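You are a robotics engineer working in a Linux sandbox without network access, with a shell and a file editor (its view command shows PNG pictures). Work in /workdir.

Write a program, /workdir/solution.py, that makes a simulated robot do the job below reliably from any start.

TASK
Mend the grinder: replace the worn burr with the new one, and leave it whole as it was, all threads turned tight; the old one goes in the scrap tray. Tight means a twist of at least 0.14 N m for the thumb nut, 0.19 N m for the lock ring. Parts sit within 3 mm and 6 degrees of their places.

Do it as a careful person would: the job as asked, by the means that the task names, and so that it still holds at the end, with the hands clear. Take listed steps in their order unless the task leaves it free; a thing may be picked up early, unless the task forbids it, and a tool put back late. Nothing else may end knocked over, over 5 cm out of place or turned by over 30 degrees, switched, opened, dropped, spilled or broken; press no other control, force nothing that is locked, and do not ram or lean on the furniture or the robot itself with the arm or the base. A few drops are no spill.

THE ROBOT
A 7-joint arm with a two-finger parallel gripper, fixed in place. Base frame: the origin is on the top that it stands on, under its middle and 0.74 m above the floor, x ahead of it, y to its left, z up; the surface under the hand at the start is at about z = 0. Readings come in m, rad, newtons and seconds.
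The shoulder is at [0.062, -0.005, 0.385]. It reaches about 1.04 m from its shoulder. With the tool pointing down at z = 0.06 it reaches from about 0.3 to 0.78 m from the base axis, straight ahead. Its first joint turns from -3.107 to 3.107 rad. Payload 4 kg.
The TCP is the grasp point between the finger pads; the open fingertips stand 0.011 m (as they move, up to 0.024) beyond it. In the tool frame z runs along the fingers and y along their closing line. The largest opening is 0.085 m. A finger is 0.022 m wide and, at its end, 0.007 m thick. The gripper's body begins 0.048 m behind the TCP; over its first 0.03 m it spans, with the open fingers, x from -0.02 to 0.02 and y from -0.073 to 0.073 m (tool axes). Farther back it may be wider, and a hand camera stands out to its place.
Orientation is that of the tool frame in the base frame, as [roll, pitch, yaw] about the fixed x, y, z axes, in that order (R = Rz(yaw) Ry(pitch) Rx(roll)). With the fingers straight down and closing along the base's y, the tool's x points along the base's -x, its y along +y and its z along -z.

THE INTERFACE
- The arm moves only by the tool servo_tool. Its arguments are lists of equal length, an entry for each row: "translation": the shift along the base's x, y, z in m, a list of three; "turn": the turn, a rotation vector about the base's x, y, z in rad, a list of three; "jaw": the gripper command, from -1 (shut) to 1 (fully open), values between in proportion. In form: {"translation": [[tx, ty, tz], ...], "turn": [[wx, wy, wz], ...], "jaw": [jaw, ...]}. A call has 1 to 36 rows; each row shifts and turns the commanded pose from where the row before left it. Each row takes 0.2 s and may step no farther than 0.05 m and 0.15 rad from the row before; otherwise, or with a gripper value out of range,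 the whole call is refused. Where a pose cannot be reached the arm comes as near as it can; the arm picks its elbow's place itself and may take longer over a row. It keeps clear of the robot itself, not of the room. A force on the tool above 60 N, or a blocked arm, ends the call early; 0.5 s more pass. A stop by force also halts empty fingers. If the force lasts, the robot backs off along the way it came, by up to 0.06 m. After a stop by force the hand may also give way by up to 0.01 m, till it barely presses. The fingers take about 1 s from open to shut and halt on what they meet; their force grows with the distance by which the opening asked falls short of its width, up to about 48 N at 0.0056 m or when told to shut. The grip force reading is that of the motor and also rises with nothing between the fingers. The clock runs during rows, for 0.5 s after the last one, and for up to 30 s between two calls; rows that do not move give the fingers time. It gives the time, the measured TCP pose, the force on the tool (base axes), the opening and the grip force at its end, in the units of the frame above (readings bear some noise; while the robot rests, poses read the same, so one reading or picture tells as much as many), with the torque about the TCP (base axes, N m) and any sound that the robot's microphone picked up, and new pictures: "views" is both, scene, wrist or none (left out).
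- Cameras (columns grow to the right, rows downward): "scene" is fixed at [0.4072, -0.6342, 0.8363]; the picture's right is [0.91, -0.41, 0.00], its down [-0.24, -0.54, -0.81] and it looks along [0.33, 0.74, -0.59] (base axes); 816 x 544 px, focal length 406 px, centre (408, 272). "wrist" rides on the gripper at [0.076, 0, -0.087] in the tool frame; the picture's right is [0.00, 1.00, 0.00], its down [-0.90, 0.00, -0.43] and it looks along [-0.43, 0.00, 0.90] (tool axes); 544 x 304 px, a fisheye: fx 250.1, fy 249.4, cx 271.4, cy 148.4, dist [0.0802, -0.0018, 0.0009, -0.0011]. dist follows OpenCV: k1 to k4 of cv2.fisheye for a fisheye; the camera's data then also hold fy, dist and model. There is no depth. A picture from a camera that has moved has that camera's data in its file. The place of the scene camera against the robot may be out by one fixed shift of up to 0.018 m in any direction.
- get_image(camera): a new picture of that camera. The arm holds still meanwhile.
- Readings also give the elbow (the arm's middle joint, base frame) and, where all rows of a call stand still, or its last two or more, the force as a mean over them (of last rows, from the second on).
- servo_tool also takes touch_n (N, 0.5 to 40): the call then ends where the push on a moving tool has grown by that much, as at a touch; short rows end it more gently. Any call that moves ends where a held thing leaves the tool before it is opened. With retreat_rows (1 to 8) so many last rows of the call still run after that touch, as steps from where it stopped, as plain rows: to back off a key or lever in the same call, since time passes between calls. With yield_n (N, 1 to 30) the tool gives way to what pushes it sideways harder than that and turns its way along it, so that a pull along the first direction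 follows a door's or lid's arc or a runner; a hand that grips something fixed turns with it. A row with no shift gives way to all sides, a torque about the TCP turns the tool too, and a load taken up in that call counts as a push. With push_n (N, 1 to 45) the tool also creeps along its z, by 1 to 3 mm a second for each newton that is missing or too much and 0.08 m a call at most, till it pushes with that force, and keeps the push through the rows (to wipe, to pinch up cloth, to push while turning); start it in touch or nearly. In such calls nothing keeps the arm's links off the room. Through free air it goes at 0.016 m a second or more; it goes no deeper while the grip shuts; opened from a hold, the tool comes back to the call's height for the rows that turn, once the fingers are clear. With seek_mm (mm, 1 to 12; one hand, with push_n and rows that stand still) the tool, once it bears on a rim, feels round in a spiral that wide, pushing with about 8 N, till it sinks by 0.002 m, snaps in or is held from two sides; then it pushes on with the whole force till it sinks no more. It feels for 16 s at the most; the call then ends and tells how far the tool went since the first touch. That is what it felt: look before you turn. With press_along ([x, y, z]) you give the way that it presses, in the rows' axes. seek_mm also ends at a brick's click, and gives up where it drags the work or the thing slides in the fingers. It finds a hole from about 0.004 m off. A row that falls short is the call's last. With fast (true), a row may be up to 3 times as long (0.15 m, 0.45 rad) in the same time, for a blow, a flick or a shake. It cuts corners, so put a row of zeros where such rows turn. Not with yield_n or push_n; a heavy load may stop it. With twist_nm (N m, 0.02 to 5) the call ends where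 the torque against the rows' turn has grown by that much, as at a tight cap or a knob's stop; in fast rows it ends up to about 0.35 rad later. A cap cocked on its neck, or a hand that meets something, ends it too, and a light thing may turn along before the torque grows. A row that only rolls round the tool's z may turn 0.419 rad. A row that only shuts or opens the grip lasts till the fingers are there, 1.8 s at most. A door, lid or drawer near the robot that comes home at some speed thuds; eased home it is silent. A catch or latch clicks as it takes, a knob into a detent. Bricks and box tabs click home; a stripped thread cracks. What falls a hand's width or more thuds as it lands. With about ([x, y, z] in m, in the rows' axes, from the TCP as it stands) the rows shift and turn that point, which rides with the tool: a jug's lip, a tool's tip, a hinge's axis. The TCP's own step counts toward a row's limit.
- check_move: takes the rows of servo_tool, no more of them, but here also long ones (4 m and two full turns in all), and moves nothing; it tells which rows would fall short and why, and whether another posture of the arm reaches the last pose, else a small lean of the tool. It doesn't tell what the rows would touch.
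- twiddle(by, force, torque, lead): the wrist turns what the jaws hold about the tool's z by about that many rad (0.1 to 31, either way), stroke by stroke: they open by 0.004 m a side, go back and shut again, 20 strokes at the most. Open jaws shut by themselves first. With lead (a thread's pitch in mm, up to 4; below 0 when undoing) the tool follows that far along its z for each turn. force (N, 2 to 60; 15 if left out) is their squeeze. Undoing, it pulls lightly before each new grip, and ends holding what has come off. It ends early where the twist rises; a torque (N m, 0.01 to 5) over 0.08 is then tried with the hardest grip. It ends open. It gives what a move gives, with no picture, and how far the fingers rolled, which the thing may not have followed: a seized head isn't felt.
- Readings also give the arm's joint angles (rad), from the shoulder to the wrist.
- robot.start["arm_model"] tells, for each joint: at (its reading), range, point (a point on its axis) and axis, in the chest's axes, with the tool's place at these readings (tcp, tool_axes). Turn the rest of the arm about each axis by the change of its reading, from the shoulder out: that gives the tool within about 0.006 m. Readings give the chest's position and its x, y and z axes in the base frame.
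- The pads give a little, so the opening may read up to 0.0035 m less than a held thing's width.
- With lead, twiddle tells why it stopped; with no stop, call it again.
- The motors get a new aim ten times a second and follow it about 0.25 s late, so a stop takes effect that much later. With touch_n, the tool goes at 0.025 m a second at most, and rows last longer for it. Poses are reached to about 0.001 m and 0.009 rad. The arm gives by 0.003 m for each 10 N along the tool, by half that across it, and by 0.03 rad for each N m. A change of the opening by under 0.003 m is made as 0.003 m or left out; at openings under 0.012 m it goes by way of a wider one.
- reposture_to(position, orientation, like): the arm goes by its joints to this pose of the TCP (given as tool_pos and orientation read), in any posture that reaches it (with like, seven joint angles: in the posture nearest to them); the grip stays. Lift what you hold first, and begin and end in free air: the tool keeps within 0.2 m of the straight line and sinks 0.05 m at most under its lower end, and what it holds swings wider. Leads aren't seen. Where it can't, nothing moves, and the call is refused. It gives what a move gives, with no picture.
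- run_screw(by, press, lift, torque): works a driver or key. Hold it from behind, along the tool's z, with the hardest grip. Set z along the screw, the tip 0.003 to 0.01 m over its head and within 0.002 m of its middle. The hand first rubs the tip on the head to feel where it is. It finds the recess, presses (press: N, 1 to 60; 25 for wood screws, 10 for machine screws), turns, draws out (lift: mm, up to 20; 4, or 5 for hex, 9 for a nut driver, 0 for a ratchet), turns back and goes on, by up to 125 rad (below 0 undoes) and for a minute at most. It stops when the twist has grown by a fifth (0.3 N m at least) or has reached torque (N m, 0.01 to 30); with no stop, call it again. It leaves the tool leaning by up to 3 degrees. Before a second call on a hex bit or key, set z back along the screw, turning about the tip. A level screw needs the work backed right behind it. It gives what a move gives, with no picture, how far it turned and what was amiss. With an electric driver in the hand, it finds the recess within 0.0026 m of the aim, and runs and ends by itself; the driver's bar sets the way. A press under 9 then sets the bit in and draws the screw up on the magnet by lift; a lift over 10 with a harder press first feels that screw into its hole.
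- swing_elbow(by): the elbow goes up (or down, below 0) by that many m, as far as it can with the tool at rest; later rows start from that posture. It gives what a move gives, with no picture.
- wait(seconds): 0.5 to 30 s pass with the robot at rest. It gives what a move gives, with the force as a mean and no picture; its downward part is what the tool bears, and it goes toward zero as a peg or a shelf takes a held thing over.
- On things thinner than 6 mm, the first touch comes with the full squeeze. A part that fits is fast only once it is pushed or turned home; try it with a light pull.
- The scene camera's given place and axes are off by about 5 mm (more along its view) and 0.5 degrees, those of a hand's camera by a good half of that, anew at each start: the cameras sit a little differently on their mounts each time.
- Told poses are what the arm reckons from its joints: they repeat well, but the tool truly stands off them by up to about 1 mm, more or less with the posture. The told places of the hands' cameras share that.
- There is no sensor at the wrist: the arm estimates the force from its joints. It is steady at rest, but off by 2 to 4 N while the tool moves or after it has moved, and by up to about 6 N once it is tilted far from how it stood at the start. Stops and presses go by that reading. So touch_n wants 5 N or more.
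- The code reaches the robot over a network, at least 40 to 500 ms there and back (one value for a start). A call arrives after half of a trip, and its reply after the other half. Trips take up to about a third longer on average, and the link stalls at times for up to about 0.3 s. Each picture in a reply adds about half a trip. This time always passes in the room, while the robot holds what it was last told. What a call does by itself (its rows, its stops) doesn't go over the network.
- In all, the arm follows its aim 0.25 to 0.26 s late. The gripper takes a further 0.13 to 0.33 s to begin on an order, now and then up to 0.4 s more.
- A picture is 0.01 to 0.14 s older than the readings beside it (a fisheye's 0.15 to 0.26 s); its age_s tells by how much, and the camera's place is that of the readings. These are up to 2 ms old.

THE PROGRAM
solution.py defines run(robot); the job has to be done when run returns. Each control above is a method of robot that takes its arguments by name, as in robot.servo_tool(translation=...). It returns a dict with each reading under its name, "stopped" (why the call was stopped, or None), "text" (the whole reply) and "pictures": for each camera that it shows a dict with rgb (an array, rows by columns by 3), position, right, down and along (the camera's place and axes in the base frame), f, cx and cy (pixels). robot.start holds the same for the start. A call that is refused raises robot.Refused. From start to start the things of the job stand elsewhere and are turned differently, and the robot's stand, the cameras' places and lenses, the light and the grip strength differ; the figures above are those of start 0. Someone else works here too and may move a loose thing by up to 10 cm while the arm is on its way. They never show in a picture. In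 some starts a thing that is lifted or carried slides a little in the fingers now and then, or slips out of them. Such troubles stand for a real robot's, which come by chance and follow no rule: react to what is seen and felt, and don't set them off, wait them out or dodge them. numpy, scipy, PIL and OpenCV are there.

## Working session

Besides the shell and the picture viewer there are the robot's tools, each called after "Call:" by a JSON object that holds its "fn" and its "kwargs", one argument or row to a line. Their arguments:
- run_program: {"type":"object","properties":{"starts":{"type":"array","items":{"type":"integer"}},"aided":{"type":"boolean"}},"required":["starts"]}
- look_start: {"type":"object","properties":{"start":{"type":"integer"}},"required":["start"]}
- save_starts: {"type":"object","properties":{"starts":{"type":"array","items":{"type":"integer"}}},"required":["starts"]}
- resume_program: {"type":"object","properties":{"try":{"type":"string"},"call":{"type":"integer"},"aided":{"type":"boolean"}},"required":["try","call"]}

Start 0 reads:
time_s: 0.0
tool_pos: [0.4568, -0.0529, 0.5028]
orientation: [-3.141, 0.0, 3.141]
wrist_force: [-0.1, 0.0, 0.0]
moment: [0.01, 0.0, 0.0]
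finger_gap: 0.0853
grip_force: 0.1
joint angles: [0.426, 0.234, 0.756, 1.335, -0.161, 1.634, -2.836]
elbow: [0.1552, 0.0351, 0.7929]
chest position: [0.0, -0.0001, 0.3848]
chest axes: [[1.0, 0.0, 0.0], [0.0, 1.0, 0.0], [0.0, 0.0, 1.0]]
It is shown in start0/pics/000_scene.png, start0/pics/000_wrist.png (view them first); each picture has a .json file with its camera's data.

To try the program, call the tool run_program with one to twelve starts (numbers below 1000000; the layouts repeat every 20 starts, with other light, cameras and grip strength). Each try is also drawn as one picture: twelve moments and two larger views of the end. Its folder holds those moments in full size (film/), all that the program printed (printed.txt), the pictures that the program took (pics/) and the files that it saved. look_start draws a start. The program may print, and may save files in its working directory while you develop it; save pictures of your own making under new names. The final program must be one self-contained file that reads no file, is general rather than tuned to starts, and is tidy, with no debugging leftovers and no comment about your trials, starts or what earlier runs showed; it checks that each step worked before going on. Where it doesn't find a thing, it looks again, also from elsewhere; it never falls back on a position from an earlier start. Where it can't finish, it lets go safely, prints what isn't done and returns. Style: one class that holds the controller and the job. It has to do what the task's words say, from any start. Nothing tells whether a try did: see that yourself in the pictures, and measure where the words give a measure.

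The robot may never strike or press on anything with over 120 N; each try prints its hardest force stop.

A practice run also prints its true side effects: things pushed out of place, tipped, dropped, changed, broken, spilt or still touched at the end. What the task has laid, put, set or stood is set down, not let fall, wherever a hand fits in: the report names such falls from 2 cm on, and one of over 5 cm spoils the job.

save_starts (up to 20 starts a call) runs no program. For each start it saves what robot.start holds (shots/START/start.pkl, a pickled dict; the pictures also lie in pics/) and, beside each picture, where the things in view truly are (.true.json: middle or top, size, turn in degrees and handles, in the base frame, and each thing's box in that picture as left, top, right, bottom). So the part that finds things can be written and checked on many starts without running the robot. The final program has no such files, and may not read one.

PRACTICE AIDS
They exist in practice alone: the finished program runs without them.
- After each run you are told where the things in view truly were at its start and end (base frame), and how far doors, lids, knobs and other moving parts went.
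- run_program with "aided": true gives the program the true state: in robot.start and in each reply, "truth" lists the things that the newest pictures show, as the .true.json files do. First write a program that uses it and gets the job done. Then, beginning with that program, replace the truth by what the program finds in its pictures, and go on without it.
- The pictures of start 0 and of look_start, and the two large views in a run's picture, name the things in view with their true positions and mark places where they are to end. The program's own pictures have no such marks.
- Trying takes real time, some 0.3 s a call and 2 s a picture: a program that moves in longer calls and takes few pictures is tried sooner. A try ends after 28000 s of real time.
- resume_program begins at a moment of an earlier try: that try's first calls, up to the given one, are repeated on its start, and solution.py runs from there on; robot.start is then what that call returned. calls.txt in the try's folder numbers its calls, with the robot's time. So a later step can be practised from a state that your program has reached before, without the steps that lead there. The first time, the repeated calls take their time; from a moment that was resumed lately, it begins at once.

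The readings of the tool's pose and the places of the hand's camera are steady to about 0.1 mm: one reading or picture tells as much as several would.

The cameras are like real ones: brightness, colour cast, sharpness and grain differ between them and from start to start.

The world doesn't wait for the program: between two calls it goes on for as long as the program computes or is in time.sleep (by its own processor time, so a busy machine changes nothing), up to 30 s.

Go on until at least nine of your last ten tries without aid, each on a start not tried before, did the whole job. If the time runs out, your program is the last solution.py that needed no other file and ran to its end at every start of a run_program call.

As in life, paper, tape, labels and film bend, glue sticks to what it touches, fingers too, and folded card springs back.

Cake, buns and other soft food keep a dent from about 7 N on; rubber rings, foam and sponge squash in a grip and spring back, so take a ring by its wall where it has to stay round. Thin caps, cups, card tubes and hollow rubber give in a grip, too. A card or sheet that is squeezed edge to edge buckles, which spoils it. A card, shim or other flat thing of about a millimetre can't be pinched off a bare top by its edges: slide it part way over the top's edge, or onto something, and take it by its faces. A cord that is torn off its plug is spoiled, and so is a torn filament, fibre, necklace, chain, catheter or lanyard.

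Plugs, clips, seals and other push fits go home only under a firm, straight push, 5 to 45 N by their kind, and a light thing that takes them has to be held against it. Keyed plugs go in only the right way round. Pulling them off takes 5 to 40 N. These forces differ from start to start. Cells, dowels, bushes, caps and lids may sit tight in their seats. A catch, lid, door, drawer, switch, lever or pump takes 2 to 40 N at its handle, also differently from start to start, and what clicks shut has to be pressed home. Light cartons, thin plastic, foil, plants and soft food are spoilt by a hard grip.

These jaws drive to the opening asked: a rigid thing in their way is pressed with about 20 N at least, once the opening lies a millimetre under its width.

```bash
cd /workdir; ls -laR . | head -50; cat start0/pics/*.json; nproc; free -g; python3 -c "import cv2, scipy, numpy; print(cv2.__version__, scipy.__version__, numpy.__version__)"
```

```text
.:
total 16
drwxr-xr-x  4 agent agent 4096 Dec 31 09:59 .
drwxr-xr-x 22 root  root  4096 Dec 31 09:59 ..
drwxr-xr-x  2 agent agent 4096 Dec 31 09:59 pics
drwxr-xr-x  3 agent agent 4096 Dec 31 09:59 start0

./pics:
total 8
drwxr-xr-x 2 agent agent 4096 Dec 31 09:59 .
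drwxr-xr-x 4 agent agent 4096 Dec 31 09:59 ..

./start0:
total 12
drwxr-xr-x 3 agent agent 4096 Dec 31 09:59 .
drwxr-xr-x 4 agent agent 4096 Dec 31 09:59 ..
drwxr-xr-x 2 agent agent 4096 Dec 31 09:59 pics

./start0/pics:
total 964
drwxr-xr-x 2 agent agent   4096 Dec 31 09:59 .
drwxr-xr-x 3 agent agent   4096 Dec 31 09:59 ..
-rw-r--r-- 1 agent agent    199 Jan  1  1970 000_scene.json
-rw-r--r-- 1 agent agent 756449 Jan  1  1970 000_scene.png
-rw-r--r-- 1 agent agent    271 Jan  1  1970 000_wrist.json
-rw-r--r-- 1 agent agent 212491 Jan  1  1970 000_wrist.png
{"position": [0.4072, -0.6342, 0.8363], "right": [0.9111, -0.4122, 0.0], "down": [-0.2428, -0.5365, -0.8082], "along": [0.3332, 0.7363, -0.5889], "f": 406.0, "cx": 408.0, "cy": 272.0, "age_s": 0.033}{"position": [0.3798, -0.053, 0.5888], "right": [0.001, 1.0, 0.0002], "down": [0.9022, -0.001, 0.4314], "along": [0.4314, -0.0002, -0.9022], "f": 250.1, "cx": 271.4, "cy": 148.4, "fy": 249.4, "dist": [0.0802, -0.0018, 0.0009, -0.0011], "model": "fisheye", "age_s": 0.233}2
               total        used        free      shared  buff/cache   available
Mem:               3           0           3           0           0           3
Swap:              0           0           0
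4.12.0 1.16.1 2.3.5
```

View /workdir/start0/pics/000_scene.png

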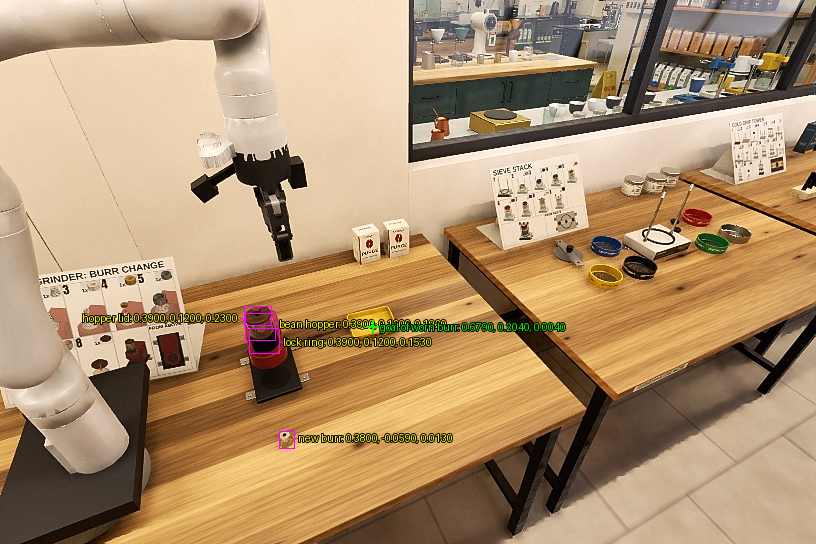

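View /workdir/start0/pics/000_wrist.png

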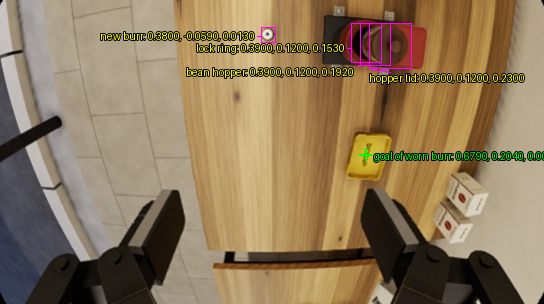

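Call:
{"fn": "save_starts", "kwargs": {
  "starts": [0,1,2,3,4,5,6,7,8,9,10,11,12,13,14,15,16,17,18,19]
}}

```text
shots/0: start.pkl, pics/000_scene.true.json, pics/000_wrist.true.json
shots/1: start.pkl, pics/000_scene.true.json, pics/000_wrist.true.json
shots/2: start.pkl, pics/000_scene.true.json, pics/000_wrist.true.json
shots/3: start.pkl, pics/000_scene.true.json, pics/000_wrist.true.json
shots/4: start.pkl, pics/000_scene.true.json, pics/000_wrist.true.json
shots/5: start.pkl, pics/000_scene.true.json, pics/000_wrist.true.json
shots/6: start.pkl, pics/000_scene.true.json, pics/000_wrist.true.json
shots/7: start.pkl, pics/000_scene.true.json, pics/000_wrist.true.json
shots/8: start.pkl, pics/000_scene.true.json, pics/000_wrist.true.json
shots/9: start.pkl, pics/000_scene.true.json, pics/000_wrist.true.json
shots/10: start.pkl, pics/000_scene.true.json, pics/000_wrist.true.json
shots/11: start.pkl, pics/000_scene.true.json, pics/000_wrist.true.json
shots/12: start.pkl, pics/000_scene.true.json, pics/000_wrist.true.json
shots/13: start.pkl, pics/000_scene.true.json, pics/000_wrist.true.json
shots/14: start.pkl, pics/000_scene.true.json, pics/000_wrist.true.json
shots/15: start.pkl, pics/000_scene.true.json, pics/000_wrist.true.json
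shots/16: start.pkl, pics/000_scene.true.json, pics/000_wrist.true.json
shots/17: start.pkl, pics/000_scene.true.json, pics/000_wrist.true.json
shots/18: start.pkl, pics/000_scene.true.json, pics/000_wrist.true.json
shots/19: start.pkl, pics/000_scene.true.json, pics/000_wrist.true.json
```

```bash
cd /workdir; ls -R shots | head -30; cat shots/0/pics/*.true.json
```

```text
shots:
0
1
10
11
12
13
14
15
16
17
18
19
2
3
4
5
6
7
8
9

shots/0:
pics
start.pkl

shots/0/pics:
000_scene.json
000_scene.png
000_scene.true.json
{"time_s": 0.0, "things": [{"name": "new burr", "centre": [0.38, -0.059, 0.013], "size": [0.03, 0.03, 0.026], "yaw": 11.0, "tilt": 0, "foot_top_z": [0.0, 0.026], "box": [279, 431, 294, 448]}, {"name": "lock ring", "centre": [0.39, 0.12, 0.153], "size": [0.059, 0.059, 0.035], "yaw": 0.0, "tilt": 0, "foot_top_z": [0.135, 0.17], "box": [249, 328, 279, 353]}, {"name": "bean hopper", "centre": [0.39, 0.12, 0.192], "size": [0.057, 0.057, 0.06], "yaw": 0.0, "tilt": 0, "foot_top_z": [0.162, 0.222], "box": [245, 313, 275, 340]}, {"name": "hopper lid", "centre": [0.39, 0.12, 0.23], "size": [0.058, 0.058, 0.028], "yaw": 0.0, "tilt": 0, "foot_top_z": [0.216, 0.244], "box": [244, 306, 271, 325]}, {"name": "scrap tray", "top": [0.679, 0.204, 0.004], "size": [0.124, 0.094], "yaw": -6.0}]}{"time_s": 0.0, "things": [{"name": "new burr", "centre": [0.38, -0.059, 0.013], "size": [0.03, 0.03, 0.026], "yaw": 11.0, "tilt": 0, "foot_top_z": [0.0, 0.026], "box": [261, 27, 275, 42]}, {"name": "lock ring", "centre": [0.39, 0.12, 0.153], "size": [0.059, 0.059, 0.035], "yaw": 0.0, "tilt": 0, "foot_top_z": [0.135, 0.17], "box": [351, 23, 381, 62]}, {"name": "bean hopper", "centre": [0.39, 0.12, 0.192], "size": [0.057, 0.057, 0.06], "yaw": 0.0, "tilt": 0, "foot_top_z": [0.162, 0.222],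 "box": [360, 23, 390, 65]}, {"name": "hopper lid", "centre": [0.39, 0.12, 0.23], "size": [0.058, 0.058, 0.028], "yaw": 0.0, "tilt": 0, "foot_top_z": [0.216, 0.244], "box": [369, 23, 411, 68]}, {"name": "scrap tray", "top": [0.679, 0.204, 0.004], "size": [0.124, 0.094], "yaw": -6.0}]}
```

```bash
cd /workdir; cat > t0.py <<'E'
import json,pickle,numpy as np
from PIL import Image
for s in range(20):
    d=pickle.load(open(f'shots/{s}/start.pkl','rb'))
    print(s,d['tool_pos'],d['orientation'],d['pictures']['scene']['position'],d['pictures']['scene']['along'],d['pictures']['scene']['f'])
    for t in json.load(open(f'shots/{s}/pics/000_scene.true.json'))['things']:
        print('   ',{k:v for k,v in t.items() if k!='box'})
d=pickle.load(open(f'shots/0/start.pkl','rb'))
for k,v in d.items():
    if k!='pictures': print(k,v)
for k,v in d['pictures'].items(): print(k,{a:b for a,b in v.items() if a!='rgb'})
E
python3 t0.py
```

```text
0 [0.4568, -0.0529, 0.5028] [-3.141, 0.0, 3.141] [ 0.4072 -0.6342  0.8363] [ 0.3332  0.7363 -0.5889] 406.0
    {'name': 'new burr', 'centre': [0.38, -0.059, 0.013], 'size': [0.03, 0.03, 0.026], 'yaw': 11.0, 'tilt': 0, 'foot_top_z': [0.0, 0.026]}
    {'name': 'lock ring', 'centre': [0.39, 0.12, 0.153], 'size': [0.059, 0.059, 0.035], 'yaw': 0.0, 'tilt': 0, 'foot_top_z': [0.135, 0.17]}
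    {'name': 'bean hopper', 'centre': [0.39, 0.12, 0.192], 'size': [0.057, 0.057, 0.06], 'yaw': 0.0, 'tilt': 0, 'foot_top_z': [0.162, 0.222]}
    {'name': 'hopper lid', 'centre': [0.39, 0.12, 0.23], 'size': [0.058, 0.058, 0.028], 'yaw': 0.0, 'tilt': 0, 'foot_top_z': [0.216, 0.244]}
    {'name': 'scrap tray', 'top': [0.679, 0.204, 0.004], 'size': [0.124, 0.094], 'yaw': -6.0}
1 [0.2776, 0.3662, 0.4343] [-3.142, 0.0, -3.141] [ 0.41   -0.4832  0.68  ] [ 0.4661  0.7781 -0.4211] 307.4
    {'name': 'new burr', 'centre': [0.256, 0.14, 0.013], 'size': [0.03, 0.03, 0.026], 'yaw': 137.0, 'tilt': 0, 'foot_top_z': [0.0, 0.026]}
    {'name': 'lock ring', 'centre': [0.44, 0.17, 0.153], 'size': [0.059, 0.059, 0.035], 'yaw': 0.0, 'tilt': 0, 'foot_top_z': [0.135, 0.17]}
    {'name': 'bean hopper', 'centre': [0.44, 0.17, 0.192], 'size': [0.057, 0.057, 0.06], 'yaw': 0.0, 'tilt': 0, 'foot_top_z': [0.162, 0.222]}
    {'name': 'hopper lid', 'centre': [0.44, 0.17, 0.23], 'size': [0.058, 0.058, 0.028], 'yaw': 0.0, 'tilt': 0, 'foot_top_z': [0.216, 0.244]}
    {'name': 'scrap tray', 'top': [0.622, 0.147, 0.004], 'size': [0.124, 0.094], 'yaw': -35.0}
    {'name': 'leaflet', 'centre': [0.06, 0.398, 0.133], 'size': [0.42, 0.193, 0.265], 'yaw': 0.0, 'tilt': 0, 'foot_top_z': [0.0, 0.265]}
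2 [0.235, 0.293, 0.4691] [-3.14, -0.002, -3.14] [ 0.4012 -0.48    0.6811] [ 0.0538  0.9289 -0.3665] 359.7
    {'name': 'new burr', 'centre': [0.46, 0.164, 0.013], 'size': [0.03, 0.03, 0.026], 'yaw': -57.0, 'tilt': 0, 'foot_top_z': [0.0, 0.026]}
    {'name': 'lock ring', 'centre': [0.44, 0.27, 0.153], 'size': [0.059, 0.059, 0.035], 'yaw': 0.0, 'tilt': 0, 'foot_top_z': [0.135, 0.17]}
    {'name': 'bean hopper', 'centre': [0.44, 0.27, 0.192], 'size': [0.057, 0.057, 0.06], 'yaw': 0.0, 'tilt': 0, 'foot_top_z': [0.162, 0.222]}
    {'name': 'hopper lid', 'centre': [0.44, 0.27, 0.23], 'size': [0.058, 0.058, 0.028], 'yaw': 0.0, 'tilt': 0, 'foot_top_z': [0.216, 0.244]}
    {'name': 'scrap tray', 'top': [0.604, 0.43, 0.004], 'size': [0.124, 0.094], 'yaw': 28.0}
    {'name': 'leaflet', 'centre': [0.12, 0.496, 0.133], 'size': [0.42, 0.193, 0.265], 'yaw': -9.0, 'tilt': 0, 'foot_top_z': [0.0, 0.265]}
3 [0.4625, 0.0603, 0.471] [-3.142, -0.002, 3.14] [ 0.224  -0.4859  0.8332] [ 0.1874  0.6531 -0.7337] 409.3
    {'name': 'new burr', 'centre': [0.377, 0.083, 0.013], 'size': [0.03, 0.03, 0.026], 'yaw': -110.0, 'tilt': 0, 'foot_top_z': [0.0, 0.026]}
    {'name': 'lock ring', 'centre': [0.34, 0.22, 0.153], 'size': [0.059, 0.059, 0.035], 'yaw': 0.0, 'tilt': 0, 'foot_top_z': [0.135, 0.17]}
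    {'name': 'bean hopper', 'centre': [0.34, 0.22, 0.192], 'size': [0.057, 0.057, 0.06], 'yaw': 0.0, 'tilt': 0, 'foot_top_z': [0.162, 0.222]}
    {'name': 'hopper lid', 'centre': [0.34, 0.22, 0.23], 'size': [0.058, 0.058, 0.028], 'yaw': 0.0, 'tilt': 0, 'foot_top_z': [0.216, 0.244]}
    {'name': 'scrap tray', 'top': [0.573, 0.205, 0.004], 'size': [0.124, 0.094], 'yaw': 32.0}
4 [0.4793, 0.1685, 0.4478] [-3.142, 0.0, -3.141] [ 0.0639 -0.4893  0.6765] [ 0.6464  0.4955 -0.5802] 340.6
    {'name': 'new burr', 'centre': [0.404, 0.096, 0.013], 'size': [0.03, 0.03, 0.026], 'yaw': -132.0, 'tilt': 0, 'foot_top_z': [0.0, 0.026]}
    {'name': 'lock ring', 'centre': [0.502, -0.12, 0.153], 'size': [0.059, 0.059, 0.035], 'yaw': -45.0, 'tilt': 0, 'foot_top_z': [0.135, 0.17]}
    {'name': 'bean hopper', 'centre': [0.502, -0.12, 0.192], 'size': [0.057, 0.057, 0.06], 'yaw': -45.0, 'tilt': 0, 'foot_top_z': [0.162, 0.222]}
    {'name': 'hopper lid', 'centre': [0.502, -0.12, 0.23], 'size': [0.058, 0.058, 0.028], 'yaw': -45.0, 'tilt': 0, 'foot_top_z': [0.216, 0.244]}
    {'name': 'scrap tray', 'top': [0.726, -0.323, 0.004], 'size': [0.124, 0.094], 'yaw': -37.0}
    {'name': 'leaflet', 'centre': [0.515, 0.269, 0.133], 'size': [0.42, 0.193, 0.265], 'yaw': -32.0, 'tilt': 0, 'foot_top_z': [0.0, 0.265]}
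5 [-0.075, -0.3693, 0.4983] [-3.141, -0.002, 3.138] [0.3918 0.4863 0.8345] [-0.381 -0.634 -0.673] 344.7
    {'name': 'new burr', 'centre': [0.1, -0.239, 0.013], 'size': [0.03, 0.03, 0.026], 'yaw': 124.0, 'tilt': 0, 'foot_top_z': [0.0, 0.026]}
    {'name': 'lock ring', 'centre': [0.17, -0.39, 0.153], 'size': [0.059, 0.059, 0.035], 'yaw': -90.0, 'tilt': 0, 'foot_top_z': [0.135, 0.17]}
    {'name': 'bean hopper', 'centre': [0.17, -0.39, 0.192], 'size': [0.057, 0.057, 0.06], 'yaw': -90.0, 'tilt': 0, 'foot_top_z': [0.162, 0.222]}
    {'name': 'hopper lid', 'centre': [0.17, -0.39, 0.23], 'size': [0.058, 0.058, 0.028], 'yaw': -90.0, 'tilt': 0, 'foot_top_z': [0.216, 0.244]}
    {'name': 'scrap tray', 'top': [0.337, -0.61, 0.004], 'size': [0.124, 0.094], 'yaw': -127.0}
6 [0.4543, -0.0704, 0.4293] [-3.141, 0.0, 3.142] [ 0.229  -0.4844  0.6772] [ 0.4203  0.7236 -0.5475] 406.3
    {'name': 'new burr', 'centre': [0.389, 0.167, 0.013], 'size': [0.03, 0.03, 0.026], 'yaw': -77.0, 'tilt': 0, 'foot_top_z': [0.0, 0.026]}
    {'name': 'lock ring', 'centre': [0.34, 0.27, 0.153], 'size': [0.059, 0.059, 0.035], 'yaw': 0.0, 'tilt': 0, 'foot_top_z': [0.135, 0.17]}
    {'name': 'bean hopper', 'centre': [0.34, 0.27, 0.192], 'size': [0.057, 0.057, 0.06], 'yaw': 0.0, 'tilt': 0, 'foot_top_z': [0.162, 0.222]}
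    {'name': 'hopper lid', 'centre': [0.34, 0.27, 0.23], 'size': [0.058, 0.058, 0.028], 'yaw': 0.0, 'tilt': 0, 'foot_top_z': [0.216, 0.244]}
    {'name': 'scrap tray', 'top': [0.659, 0.369, 0.004], 'size': [0.124, 0.094], 'yaw': 25.0}
7 [0.4123, 0.1726, 0.5075] [3.142, 0.0, 3.141] [ 0.3998 -0.6333  0.8354] [-0.0083  0.7745 -0.6325] 357.6
    {'name': 'new burr', 'centre': [0.397, 0.192, 0.013], 'size': [0.03, 0.03, 0.026], 'yaw': -23.0, 'tilt': 0, 'foot_top_z': [0.0, 0.026]}
    {'name': 'lock ring', 'centre': [0.54, 0.17, 0.153], 'size': [0.059, 0.059, 0.035], 'yaw': 0.0, 'tilt': 0, 'foot_top_z': [0.135, 0.17]}
    {'name': 'bean hopper', 'centre': [0.54, 0.17, 0.192], 'size': [0.057, 0.057, 0.06], 'yaw': 0.0, 'tilt': 0, 'foot_top_z': [0.162, 0.222]}
    {'name': 'hopper lid', 'centre': [0.54, 0.17, 0.23], 'size': [0.058, 0.058, 0.028], 'yaw': 0.0, 'tilt': 0, 'foot_top_z': [0.216, 0.244]}
    {'name': 'scrap tray', 'top': [0.831, 0.263, 0.004], 'size': [0.124, 0.094], 'yaw': -5.0}
8 [0.4313, -0.1559, 0.482] [3.14, 0.0, 3.138] [ 0.3931 -0.6335  0.677 ] [-0.3161  0.7663 -0.5594] 391.9
    {'name': 'new burr', 'centre': [0.357, 0.26, 0.013], 'size': [0.03, 0.03, 0.026], 'yaw': 81.0, 'tilt': 0, 'foot_top_z': [0.0, 0.026]}
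    {'name': 'lock ring', 'centre': [0.49, 0.12, 0.153], 'size': [0.059, 0.059, 0.035], 'yaw': 0.0, 'tilt': 0, 'foot_top_z': [0.135, 0.17]}
    {'name': 'bean hopper', 'centre': [0.49, 0.12, 0.192], 'size': [0.057, 0.057, 0.06], 'yaw': 0.0, 'tilt': 0, 'foot_top_z': [0.162, 0.222]}
    {'name': 'hopper lid', 'centre': [0.49, 0.12, 0.23], 'size': [0.058, 0.058, 0.028], 'yaw': 0.0, 'tilt': 0, 'foot_top_z': [0.216, 0.244]}
    {'name': 'scrap tray', 'top': [0.744, 0.262, 0.004], 'size': [0.124, 0.094], 'yaw': -20.0}
9 [0.4249, -0.1774, 0.4225] [3.142, 0.003, 3.141] [ 0.4098 -0.6359  0.676 ] [ 0.4556  0.6554 -0.6024] 410.4
    {'name': 'new burr', 'centre': [0.375, 0.206, 0.013], 'size': [0.03, 0.03, 0.026], 'yaw': -175.0, 'tilt': 0, 'foot_top_z': [0.0, 0.026]}
    {'name': 'lock ring', 'centre': [0.54, 0.17, 0.153], 'size': [0.059, 0.059, 0.035], 'yaw': 0.0, 'tilt': 0, 'foot_top_z': [0.135, 0.17]}
    {'name': 'bean hopper', 'centre': [0.54, 0.17, 0.192], 'size': [0.057, 0.057, 0.06], 'yaw': 0.0, 'tilt': 0, 'foot_top_z': [0.162, 0.222]}
    {'name': 'hopper lid', 'centre': [0.54, 0.17, 0.23], 'size': [0.058, 0.058, 0.028], 'yaw': 0.0, 'tilt': 0, 'foot_top_z': [0.216, 0.244]}
    {'name': 'scrap tray', 'top': [0.754, 0.169, 0.004], 'size': [0.124, 0.094], 'yaw': -24.0}
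10 [0.4412, 0.2464, 0.4705] [-3.142, 0.0, 3.141] [ 0.397  -0.6303  0.6807] [-0.1409  0.9113 -0.3869] 340.8
    {'name': 'new burr', 'centre': [0.014, 0.696, 0.013], 'size': [0.03, 0.03, 0.026], 'yaw': 80.0, 'tilt': 0, 'foot_top_z': [0.0, 0.026]}
    {'name': 'lock ring', 'centre': [0.22, 0.51, 0.153], 'size': [0.059, 0.059, 0.035], 'yaw': -90.0, 'tilt': 0, 'foot_top_z': [0.135, 0.17]}
    {'name': 'bean hopper', 'centre': [0.22, 0.51, 0.192], 'size': [0.057, 0.057, 0.06], 'yaw': -90.0, 'tilt': 0, 'foot_top_z': [0.162, 0.222]}
    {'name': 'hopper lid', 'centre': [0.22, 0.51, 0.23], 'size': [0.058, 0.058, 0.028], 'yaw': -90.0, 'tilt': 0, 'foot_top_z': [0.216, 0.244]}
    {'name': 'scrap tray', 'top': [0.343, 0.364, 0.004], 'size': [0.124, 0.094], 'yaw': -75.0}
11 [0.4601, 0.0089, 0.449] [3.142, 0.002, 3.141] [ 0.2137 -0.6301  0.8439] [-0.2925  0.9257 -0.2397] 313.2
    {'name': 'new burr', 'centre': [0.262, 0.193, 0.013], 'size': [0.03, 0.03, 0.026], 'yaw': -31.0, 'tilt': 0, 'foot_top_z': [0.0, 0.026]}
    {'name': 'lock ring', 'centre': [0.39, 0.27, 0.153], 'size': [0.059, 0.059, 0.035], 'yaw': 0.0, 'tilt': 0, 'foot_top_z': [0.135, 0.17]}
    {'name': 'bean hopper', 'centre': [0.39, 0.27, 0.192], 'size': [0.057, 0.057, 0.06], 'yaw': 0.0, 'tilt': 0, 'foot_top_z': [0.162, 0.222]}
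    {'name': 'hopper lid', 'centre': [0.39, 0.27, 0.23], 'size': [0.058, 0.058, 0.028], 'yaw': 0.0, 'tilt': 0, 'foot_top_z': [0.216, 0.244]}
    {'name': 'scrap tray', 'top': [0.547, 0.271, 0.004], 'size': [0.124, 0.094], 'yaw': -8.0}
12 [0.4572, -0.0486, 0.4845] [3.141, 0.0, 3.142] [ 0.3974 -0.6301  0.6813] [-0.1178  0.9251 -0.361 ] 382.2
    {'name': 'new burr', 'centre': [0.366, 0.088, 0.013], 'size': [0.03, 0.03, 0.026], 'yaw': -98.0, 'tilt': 0, 'foot_top_z': [0.0, 0.026]}
    {'name': 'lock ring', 'centre': [0.49, 0.12, 0.153], 'size': [0.059, 0.059, 0.035], 'yaw': 0.0, 'tilt': 0, 'foot_top_z': [0.135, 0.17]}
    {'name': 'bean hopper', 'centre': [0.49, 0.12, 0.192], 'size': [0.057, 0.057, 0.06], 'yaw': 0.0, 'tilt': 0, 'foot_top_z': [0.162, 0.222]}
    {'name': 'hopper lid', 'centre': [0.49, 0.12, 0.23], 'size': [0.058, 0.058, 0.028], 'yaw': 0.0, 'tilt': 0, 'foot_top_z': [0.216, 0.244]}
    {'name': 'scrap tray', 'top': [0.712, 0.282, 0.004], 'size': [0.124, 0.094], 'yaw': -6.0}
13 [0.1964, 0.3208, 0.4809] [-3.141, 0.0, -3.141] [ 0.4004 -0.4803  0.6802] [ 0.0217  0.9129 -0.4075] 383.0
    {'name': 'new burr', 'centre': [0.26, 0.122, 0.013], 'size': [0.03, 0.03, 0.026], 'yaw': 80.0, 'tilt': 0, 'foot_top_z': [0.0, 0.026]}
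    {'name': 'lock ring', 'centre': [0.39, 0.17, 0.153], 'size': [0.059, 0.059, 0.035], 'yaw': 0.0, 'tilt': 0, 'foot_top_z': [0.135, 0.17]}
    {'name': 'bean hopper', 'centre': [0.39, 0.17, 0.192], 'size': [0.057, 0.057, 0.06], 'yaw': 0.0, 'tilt': 0, 'foot_top_z': [0.162, 0.222]}
    {'name': 'hopper lid', 'centre': [0.39, 0.17, 0.23], 'size': [0.058, 0.058, 0.028], 'yaw': 0.0, 'tilt': 0, 'foot_top_z': [0.216, 0.244]}
    {'name': 'scrap tray', 'top': [0.564, 0.23, 0.004], 'size': [0.124, 0.094], 'yaw': 26.0}
    {'name': 'leaflet', 'centre': [0.023, 0.411, 0.133], 'size': [0.42, 0.193, 0.265], 'yaw': 16.0, 'tilt': 0, 'foot_top_z': [0.0, 0.265]}
14 [0.4559, -0.0584, 0.4425] [3.142, 0.0, 3.141] [0.0578 0.6317 0.6808] [ 0.3609 -0.8503 -0.383 ] 372.4
    {'name': 'new burr', 'centre': [0.678, 0.33, 0.013], 'size': [0.03, 0.03, 0.026], 'yaw': -87.0, 'tilt': 0, 'foot_top_z': [0.0, 0.026]}
    {'name': 'lock ring', 'centre': [0.445, 0.134, 0.153], 'size': [0.059, 0.059, 0.035], 'yaw': -135.0, 'tilt': 0, 'foot_top_z': [0.135, 0.17]}
    {'name': 'bean hopper', 'centre': [0.445, 0.134, 0.192], 'size': [0.057, 0.057, 0.06], 'yaw': -135.0, 'tilt': 0, 'foot_top_z': [0.162, 0.222]}
    {'name': 'hopper lid', 'centre': [0.445, 0.134, 0.23], 'size': [0.058, 0.058, 0.028], 'yaw': -135.0, 'tilt': 0, 'foot_top_z': [0.216, 0.244]}
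    {'name': 'scrap tray', 'top': [0.365, -0.182, 0.004], 'size': [0.124, 0.094], 'yaw': -149.0}
15 [0.4592, -0.0093, 0.4361] [3.14, 0.0, -3.14] [ 0.4115 -0.6383  0.6751] [ 0.5346  0.5443 -0.6464] 355.4
    {'name': 'new burr', 'centre': [0.346, 0.237, 0.013], 'size': [0.03, 0.03, 0.026], 'yaw': -104.0, 'tilt': 0, 'foot_top_z': [0.0, 0.026]}
    {'name': 'lock ring', 'centre': [0.49, 0.27, 0.153], 'size': [0.059, 0.059, 0.035], 'yaw': 0.0, 'tilt': 0, 'foot_top_z': [0.135, 0.17]}
    {'name': 'bean hopper', 'centre': [0.49, 0.27, 0.192], 'size': [0.057, 0.057, 0.06], 'yaw': 0.0, 'tilt': 0, 'foot_top_z': [0.162, 0.222]}
    {'name': 'hopper lid', 'centre': [0.49, 0.27, 0.23], 'size': [0.058, 0.058, 0.028], 'yaw': 0.0, 'tilt': 0, 'foot_top_z': [0.216, 0.244]}
    {'name': 'scrap tray', 'top': [0.675, 0.425, 0.004], 'size': [0.124, 0.094], 'yaw': 34.0}
16 [0.3457, 0.147, 0.4933] [3.142, -0.001, -3.141] [ 0.4084 -0.6339  0.8374] [ 0.3883  0.7479 -0.5384] 414.3
    {'name': 'new burr', 'centre': [0.32, 0.13, 0.013], 'size': [0.03, 0.03, 0.026], 'yaw': -76.0, 'tilt': 0, 'foot_top_z': [0.0, 0.026]}
    {'name': 'lock ring', 'centre': [0.49, 0.27, 0.153], 'size': [0.059, 0.059, 0.035], 'yaw': 0.0, 'tilt': 0, 'foot_top_z': [0.135, 0.17]}
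    {'name': 'bean hopper', 'centre': [0.49, 0.27, 0.192], 'size': [0.057, 0.057, 0.06], 'yaw': 0.0, 'tilt': 0, 'foot_top_z': [0.162, 0.222]}
    {'name': 'hopper lid', 'centre': [0.49, 0.27, 0.23], 'size': [0.058, 0.058, 0.028], 'yaw': 0.0, 'tilt': 0, 'foot_top_z': [0.216, 0.244]}
    {'name': 'scrap tray', 'top': [0.75, 0.321, 0.004], 'size': [0.124, 0.094], 'yaw': 31.0}
17 [0.1378, -0.3498, 0.4759] [-3.142, 0.0, -3.141] [0.2111 0.4819 0.6813] [-0.4116 -0.839  -0.356 ] 391.2
    {'name': 'new burr', 'centre': [0.066, -0.268, 0.013], 'size': [0.03, 0.03, 0.026], 'yaw': -172.0, 'tilt': 0, 'foot_top_z': [0.0, 0.026]}
    {'name': 'lock ring', 'centre': [0.12, -0.44, 0.153], 'size': [0.059, 0.059, 0.035], 'yaw': -90.0, 'tilt': 0, 'foot_top_z': [0.135, 0.17]}
    {'name': 'bean hopper', 'centre': [0.12, -0.44, 0.192], 'size': [0.057, 0.057, 0.06], 'yaw': -90.0, 'tilt': 0, 'foot_top_z': [0.162, 0.222]}
    {'name': 'hopper lid', 'centre': [0.12, -0.44, 0.23], 'size': [0.058, 0.058, 0.028], 'yaw': -90.0, 'tilt': 0, 'foot_top_z': [0.216, 0.244]}
    {'name': 'scrap tray', 'top': [0.263, -0.732, 0.004], 'size': [0.124, 0.094], 'yaw': -71.0}
18 [0.4513, 0.0835, 0.4921] [-3.14, 0.0, -3.14] [ 0.3949 -0.6322  0.6781] [-0.2392  0.8271 -0.5086] 418.3
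    {'name': 'new burr', 'centre': [0.368, 0.148, 0.013], 'size': [0.03, 0.03, 0.026], 'yaw': -22.0, 'tilt': 0, 'foot_top_z': [0.0, 0.026]}
    {'name': 'lock ring', 'centre': [0.49, 0.22, 0.153], 'size': [0.059, 0.059, 0.035], 'yaw': 0.0, 'tilt': 0, 'foot_top_z': [0.135, 0.17]}
    {'name': 'bean hopper', 'centre': [0.49, 0.22, 0.192], 'size': [0.057, 0.057, 0.06], 'yaw': 0.0, 'tilt': 0, 'foot_top_z': [0.162, 0.222]}
    {'name': 'hopper lid', 'centre': [0.49, 0.22, 0.23], 'size': [0.058, 0.058, 0.028], 'yaw': 0.0, 'tilt': 0, 'foot_top_z': [0.216, 0.244]}
    {'name': 'scrap tray', 'top': [0.639, 0.133, 0.004], 'size': [0.124, 0.094], 'yaw': 27.0}
19 [0.1672, -0.3899, 0.457] [3.14, 0.0, -3.14] [0.389  0.485  0.6781] [-0.5091 -0.698  -0.5036] 387.2
    {'name': 'new burr', 'centre': [0.495, -0.652, 0.013], 'size': [0.03, 0.03, 0.026], 'yaw': 112.0, 'tilt': 0, 'foot_top_z': [0.0, 0.026]}
    {'name': 'lock ring', 'centre': [0.205, -0.587, 0.153], 'size': [0.059, 0.059, 0.035], 'yaw': 135.0, 'tilt': 0, 'foot_top_z': [0.135, 0.17]}
    {'name': 'bean hopper', 'centre': [0.205, -0.587, 0.192], 'size': [0.057, 0.057, 0.06], 'yaw': 135.0, 'tilt': 0, 'foot_top_z': [0.162, 0.222]}
    {'name': 'hopper lid', 'centre': [0.205, -0.587, 0.23], 'size': [0.058, 0.058, 0.028], 'yaw': 135.0, 'tilt': 0, 'foot_top_z': [0.216, 0.244]}
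    {'name': 'scrap tray', 'top': [-0.005, -0.525, 0.004], 'size': [0.124, 0.094], 'yaw': 158.0}
stopped None
text time_s: 0.0
tool_pos: [0.4568, -0.0529, 0.5028]
orientation: [-3.141, 0.0, 3.141]
wrist_force: [-0.1, 0.0, 0.0]
moment: [0.01, 0.0, 0.0]
finger_gap: 0.0853
grip_force: 0.1
joint angles: [0.426, 0.234, 0.756, 1.335, -0.161, 1.634, -2.836]
elbow: [0.1552, 0.0351, 0.7929]
chest position: [0.0, -0.0001, 0.3848]
chest axes: [[1.0, 0.0, 0.0], [0.0, 1.0, 0.0], [0.0, 0.0, 1.0]]
time_s 0.0
tool_pos [0.4568, -0.0529, 0.5028]
orientation [-3.141, 0.0, 3.141]
wrist_force [-0.1, 0.0, 0.0]
moment [0.01, 0.0, 0.0]
finger_gap 0.0853
grip_force 0.1
joint angles [0.426, 0.234, 0.756, 1.335, -0.161, 1.634, -2.836]
elbow [0.1552, 0.0351, 0.7929]
chest position [0.0, -0.0001, 0.3848]
chest axes [[1.0, 0.0, 0.0], [0.0, 1.0, 0.0], [0.0, 0.0, 1.0]]
arm_model {'at': [0.42569, 0.23335, 0.75625, 1.33465, -0.15987, 1.63433, -2.83564], 'range': [[-3.05433, 3.05433], [-2.19911, 2.19911], [-3.05433, 3.05433], [0.03491, 2.53073], [-3.05433, 3.05433], [-2.04204, 2.04204], [-3.05433, 3.05433]], 'point': [[0.06, 0.0, -0.1283], [0.0622, -0.0049, 0.0], [0.1092, 0.0094, 0.2047], [0.1554, 0.0355, 0.4084], [0.3557, -0.0214, 0.4207], [0.4565, -0.0531, 0.4275], [0.4567, -0.0529, 0.26]], 'axis': [[0.0, 0.0, 1.0], [-0.4129, 0.9108, 0.0], [-0.2106, -0.0955, -0.9729], [0.3078, 0.9381, -0.1587], [-0.9514, 0.3013, -0.064], [0.3019, 0.9534, 0.0002], [-0.0005, -0.0001, 1.0]], 'slides': [False, False, False, False, False, False, False], 'tcp': [0.4567, -0.0529, 0.118], 'tool_axes': [[-1.0, 0.0007, -0.0005], [0.0007, 1.0, 0.0001], [0.0005, 0.0001, -1.0]]}
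scene {'position': array([ 0.4072, -0.6342,  0.8363]), 'right': array([ 0.9111, -0.4122,  0.    ]), 'down': array([-0.2428, -0.5365, -0.8082]), 'along': array([ 0.3332,  0.7363, -0.5889]), 'f': 406.0, 'cx': 408.0, 'cy': 272.0, 'age_s': 0.033}
wrist {'position': array([ 0.3798, -0.053 ,  0.5888]), 'right': array([1.e-03, 1.e+00, 2.e-04]), 'down': array([ 0.9022, -0.001 ,  0.4314]), 'along': array([ 4.314e-01, -2.000e-04, -9.022e-01]), 'f': 250.1, 'cx': 271.4, 'cy': 148.4, 'fy': 249.4, 'dist': array([ 0.0802, -0.0018,  0.0009, -0.0011]), 'model': 'fisheye', 'age_s': 0.233}
```

```bash
cd /workdir; mkdir -p v; cat > mont.py <<'E'
import sys,numpy as np
from PIL import Image, ImageDraw
def mont(files,out,cols,scale=1.0,crop=None):
    ims=[Image.open(f).convert('RGB') if isinstance(f,str) else Image.fromarray(f) for f in files]
    if crop: ims=[i.crop(crop) for i in ims]
    ims=[i.resize((int(i.width*scale),int(i.height*scale)),Image.LANCZOS) for i in ims]
    w=max(i.width for i in ims);h=max(i.height for i in ims)
    rows=(len(ims)+cols-1)//cols
    M=Image.new('RGB',(w*cols,h*rows))
    for k,i in enumerate(ims):
        M.paste(i,(k%cols*w,k//cols*h))
        ImageDraw.Draw(M).text((k%cols*w+3,k//cols*h+3),files[k][-24:] if isinstance(files[k],str) else str(k),fill=(0,255,0))
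    M.save(out)
if __name__=='__main__':
    mont(sys.argv[4:],sys.argv[1],int(sys.argv[2]),float(sys.argv[3]))
E
python3 mont.py v/sc.png 4 0.6 $(for i in $(seq 0 19); do echo shots/$i/pics/000_scene.png; done)
python3 mont.py v/wr.png 4 0.9 $(for i in $(seq 0 19); do echo shots/$i/pics/000_wrist.png; done)
```

```text
(no output)
```

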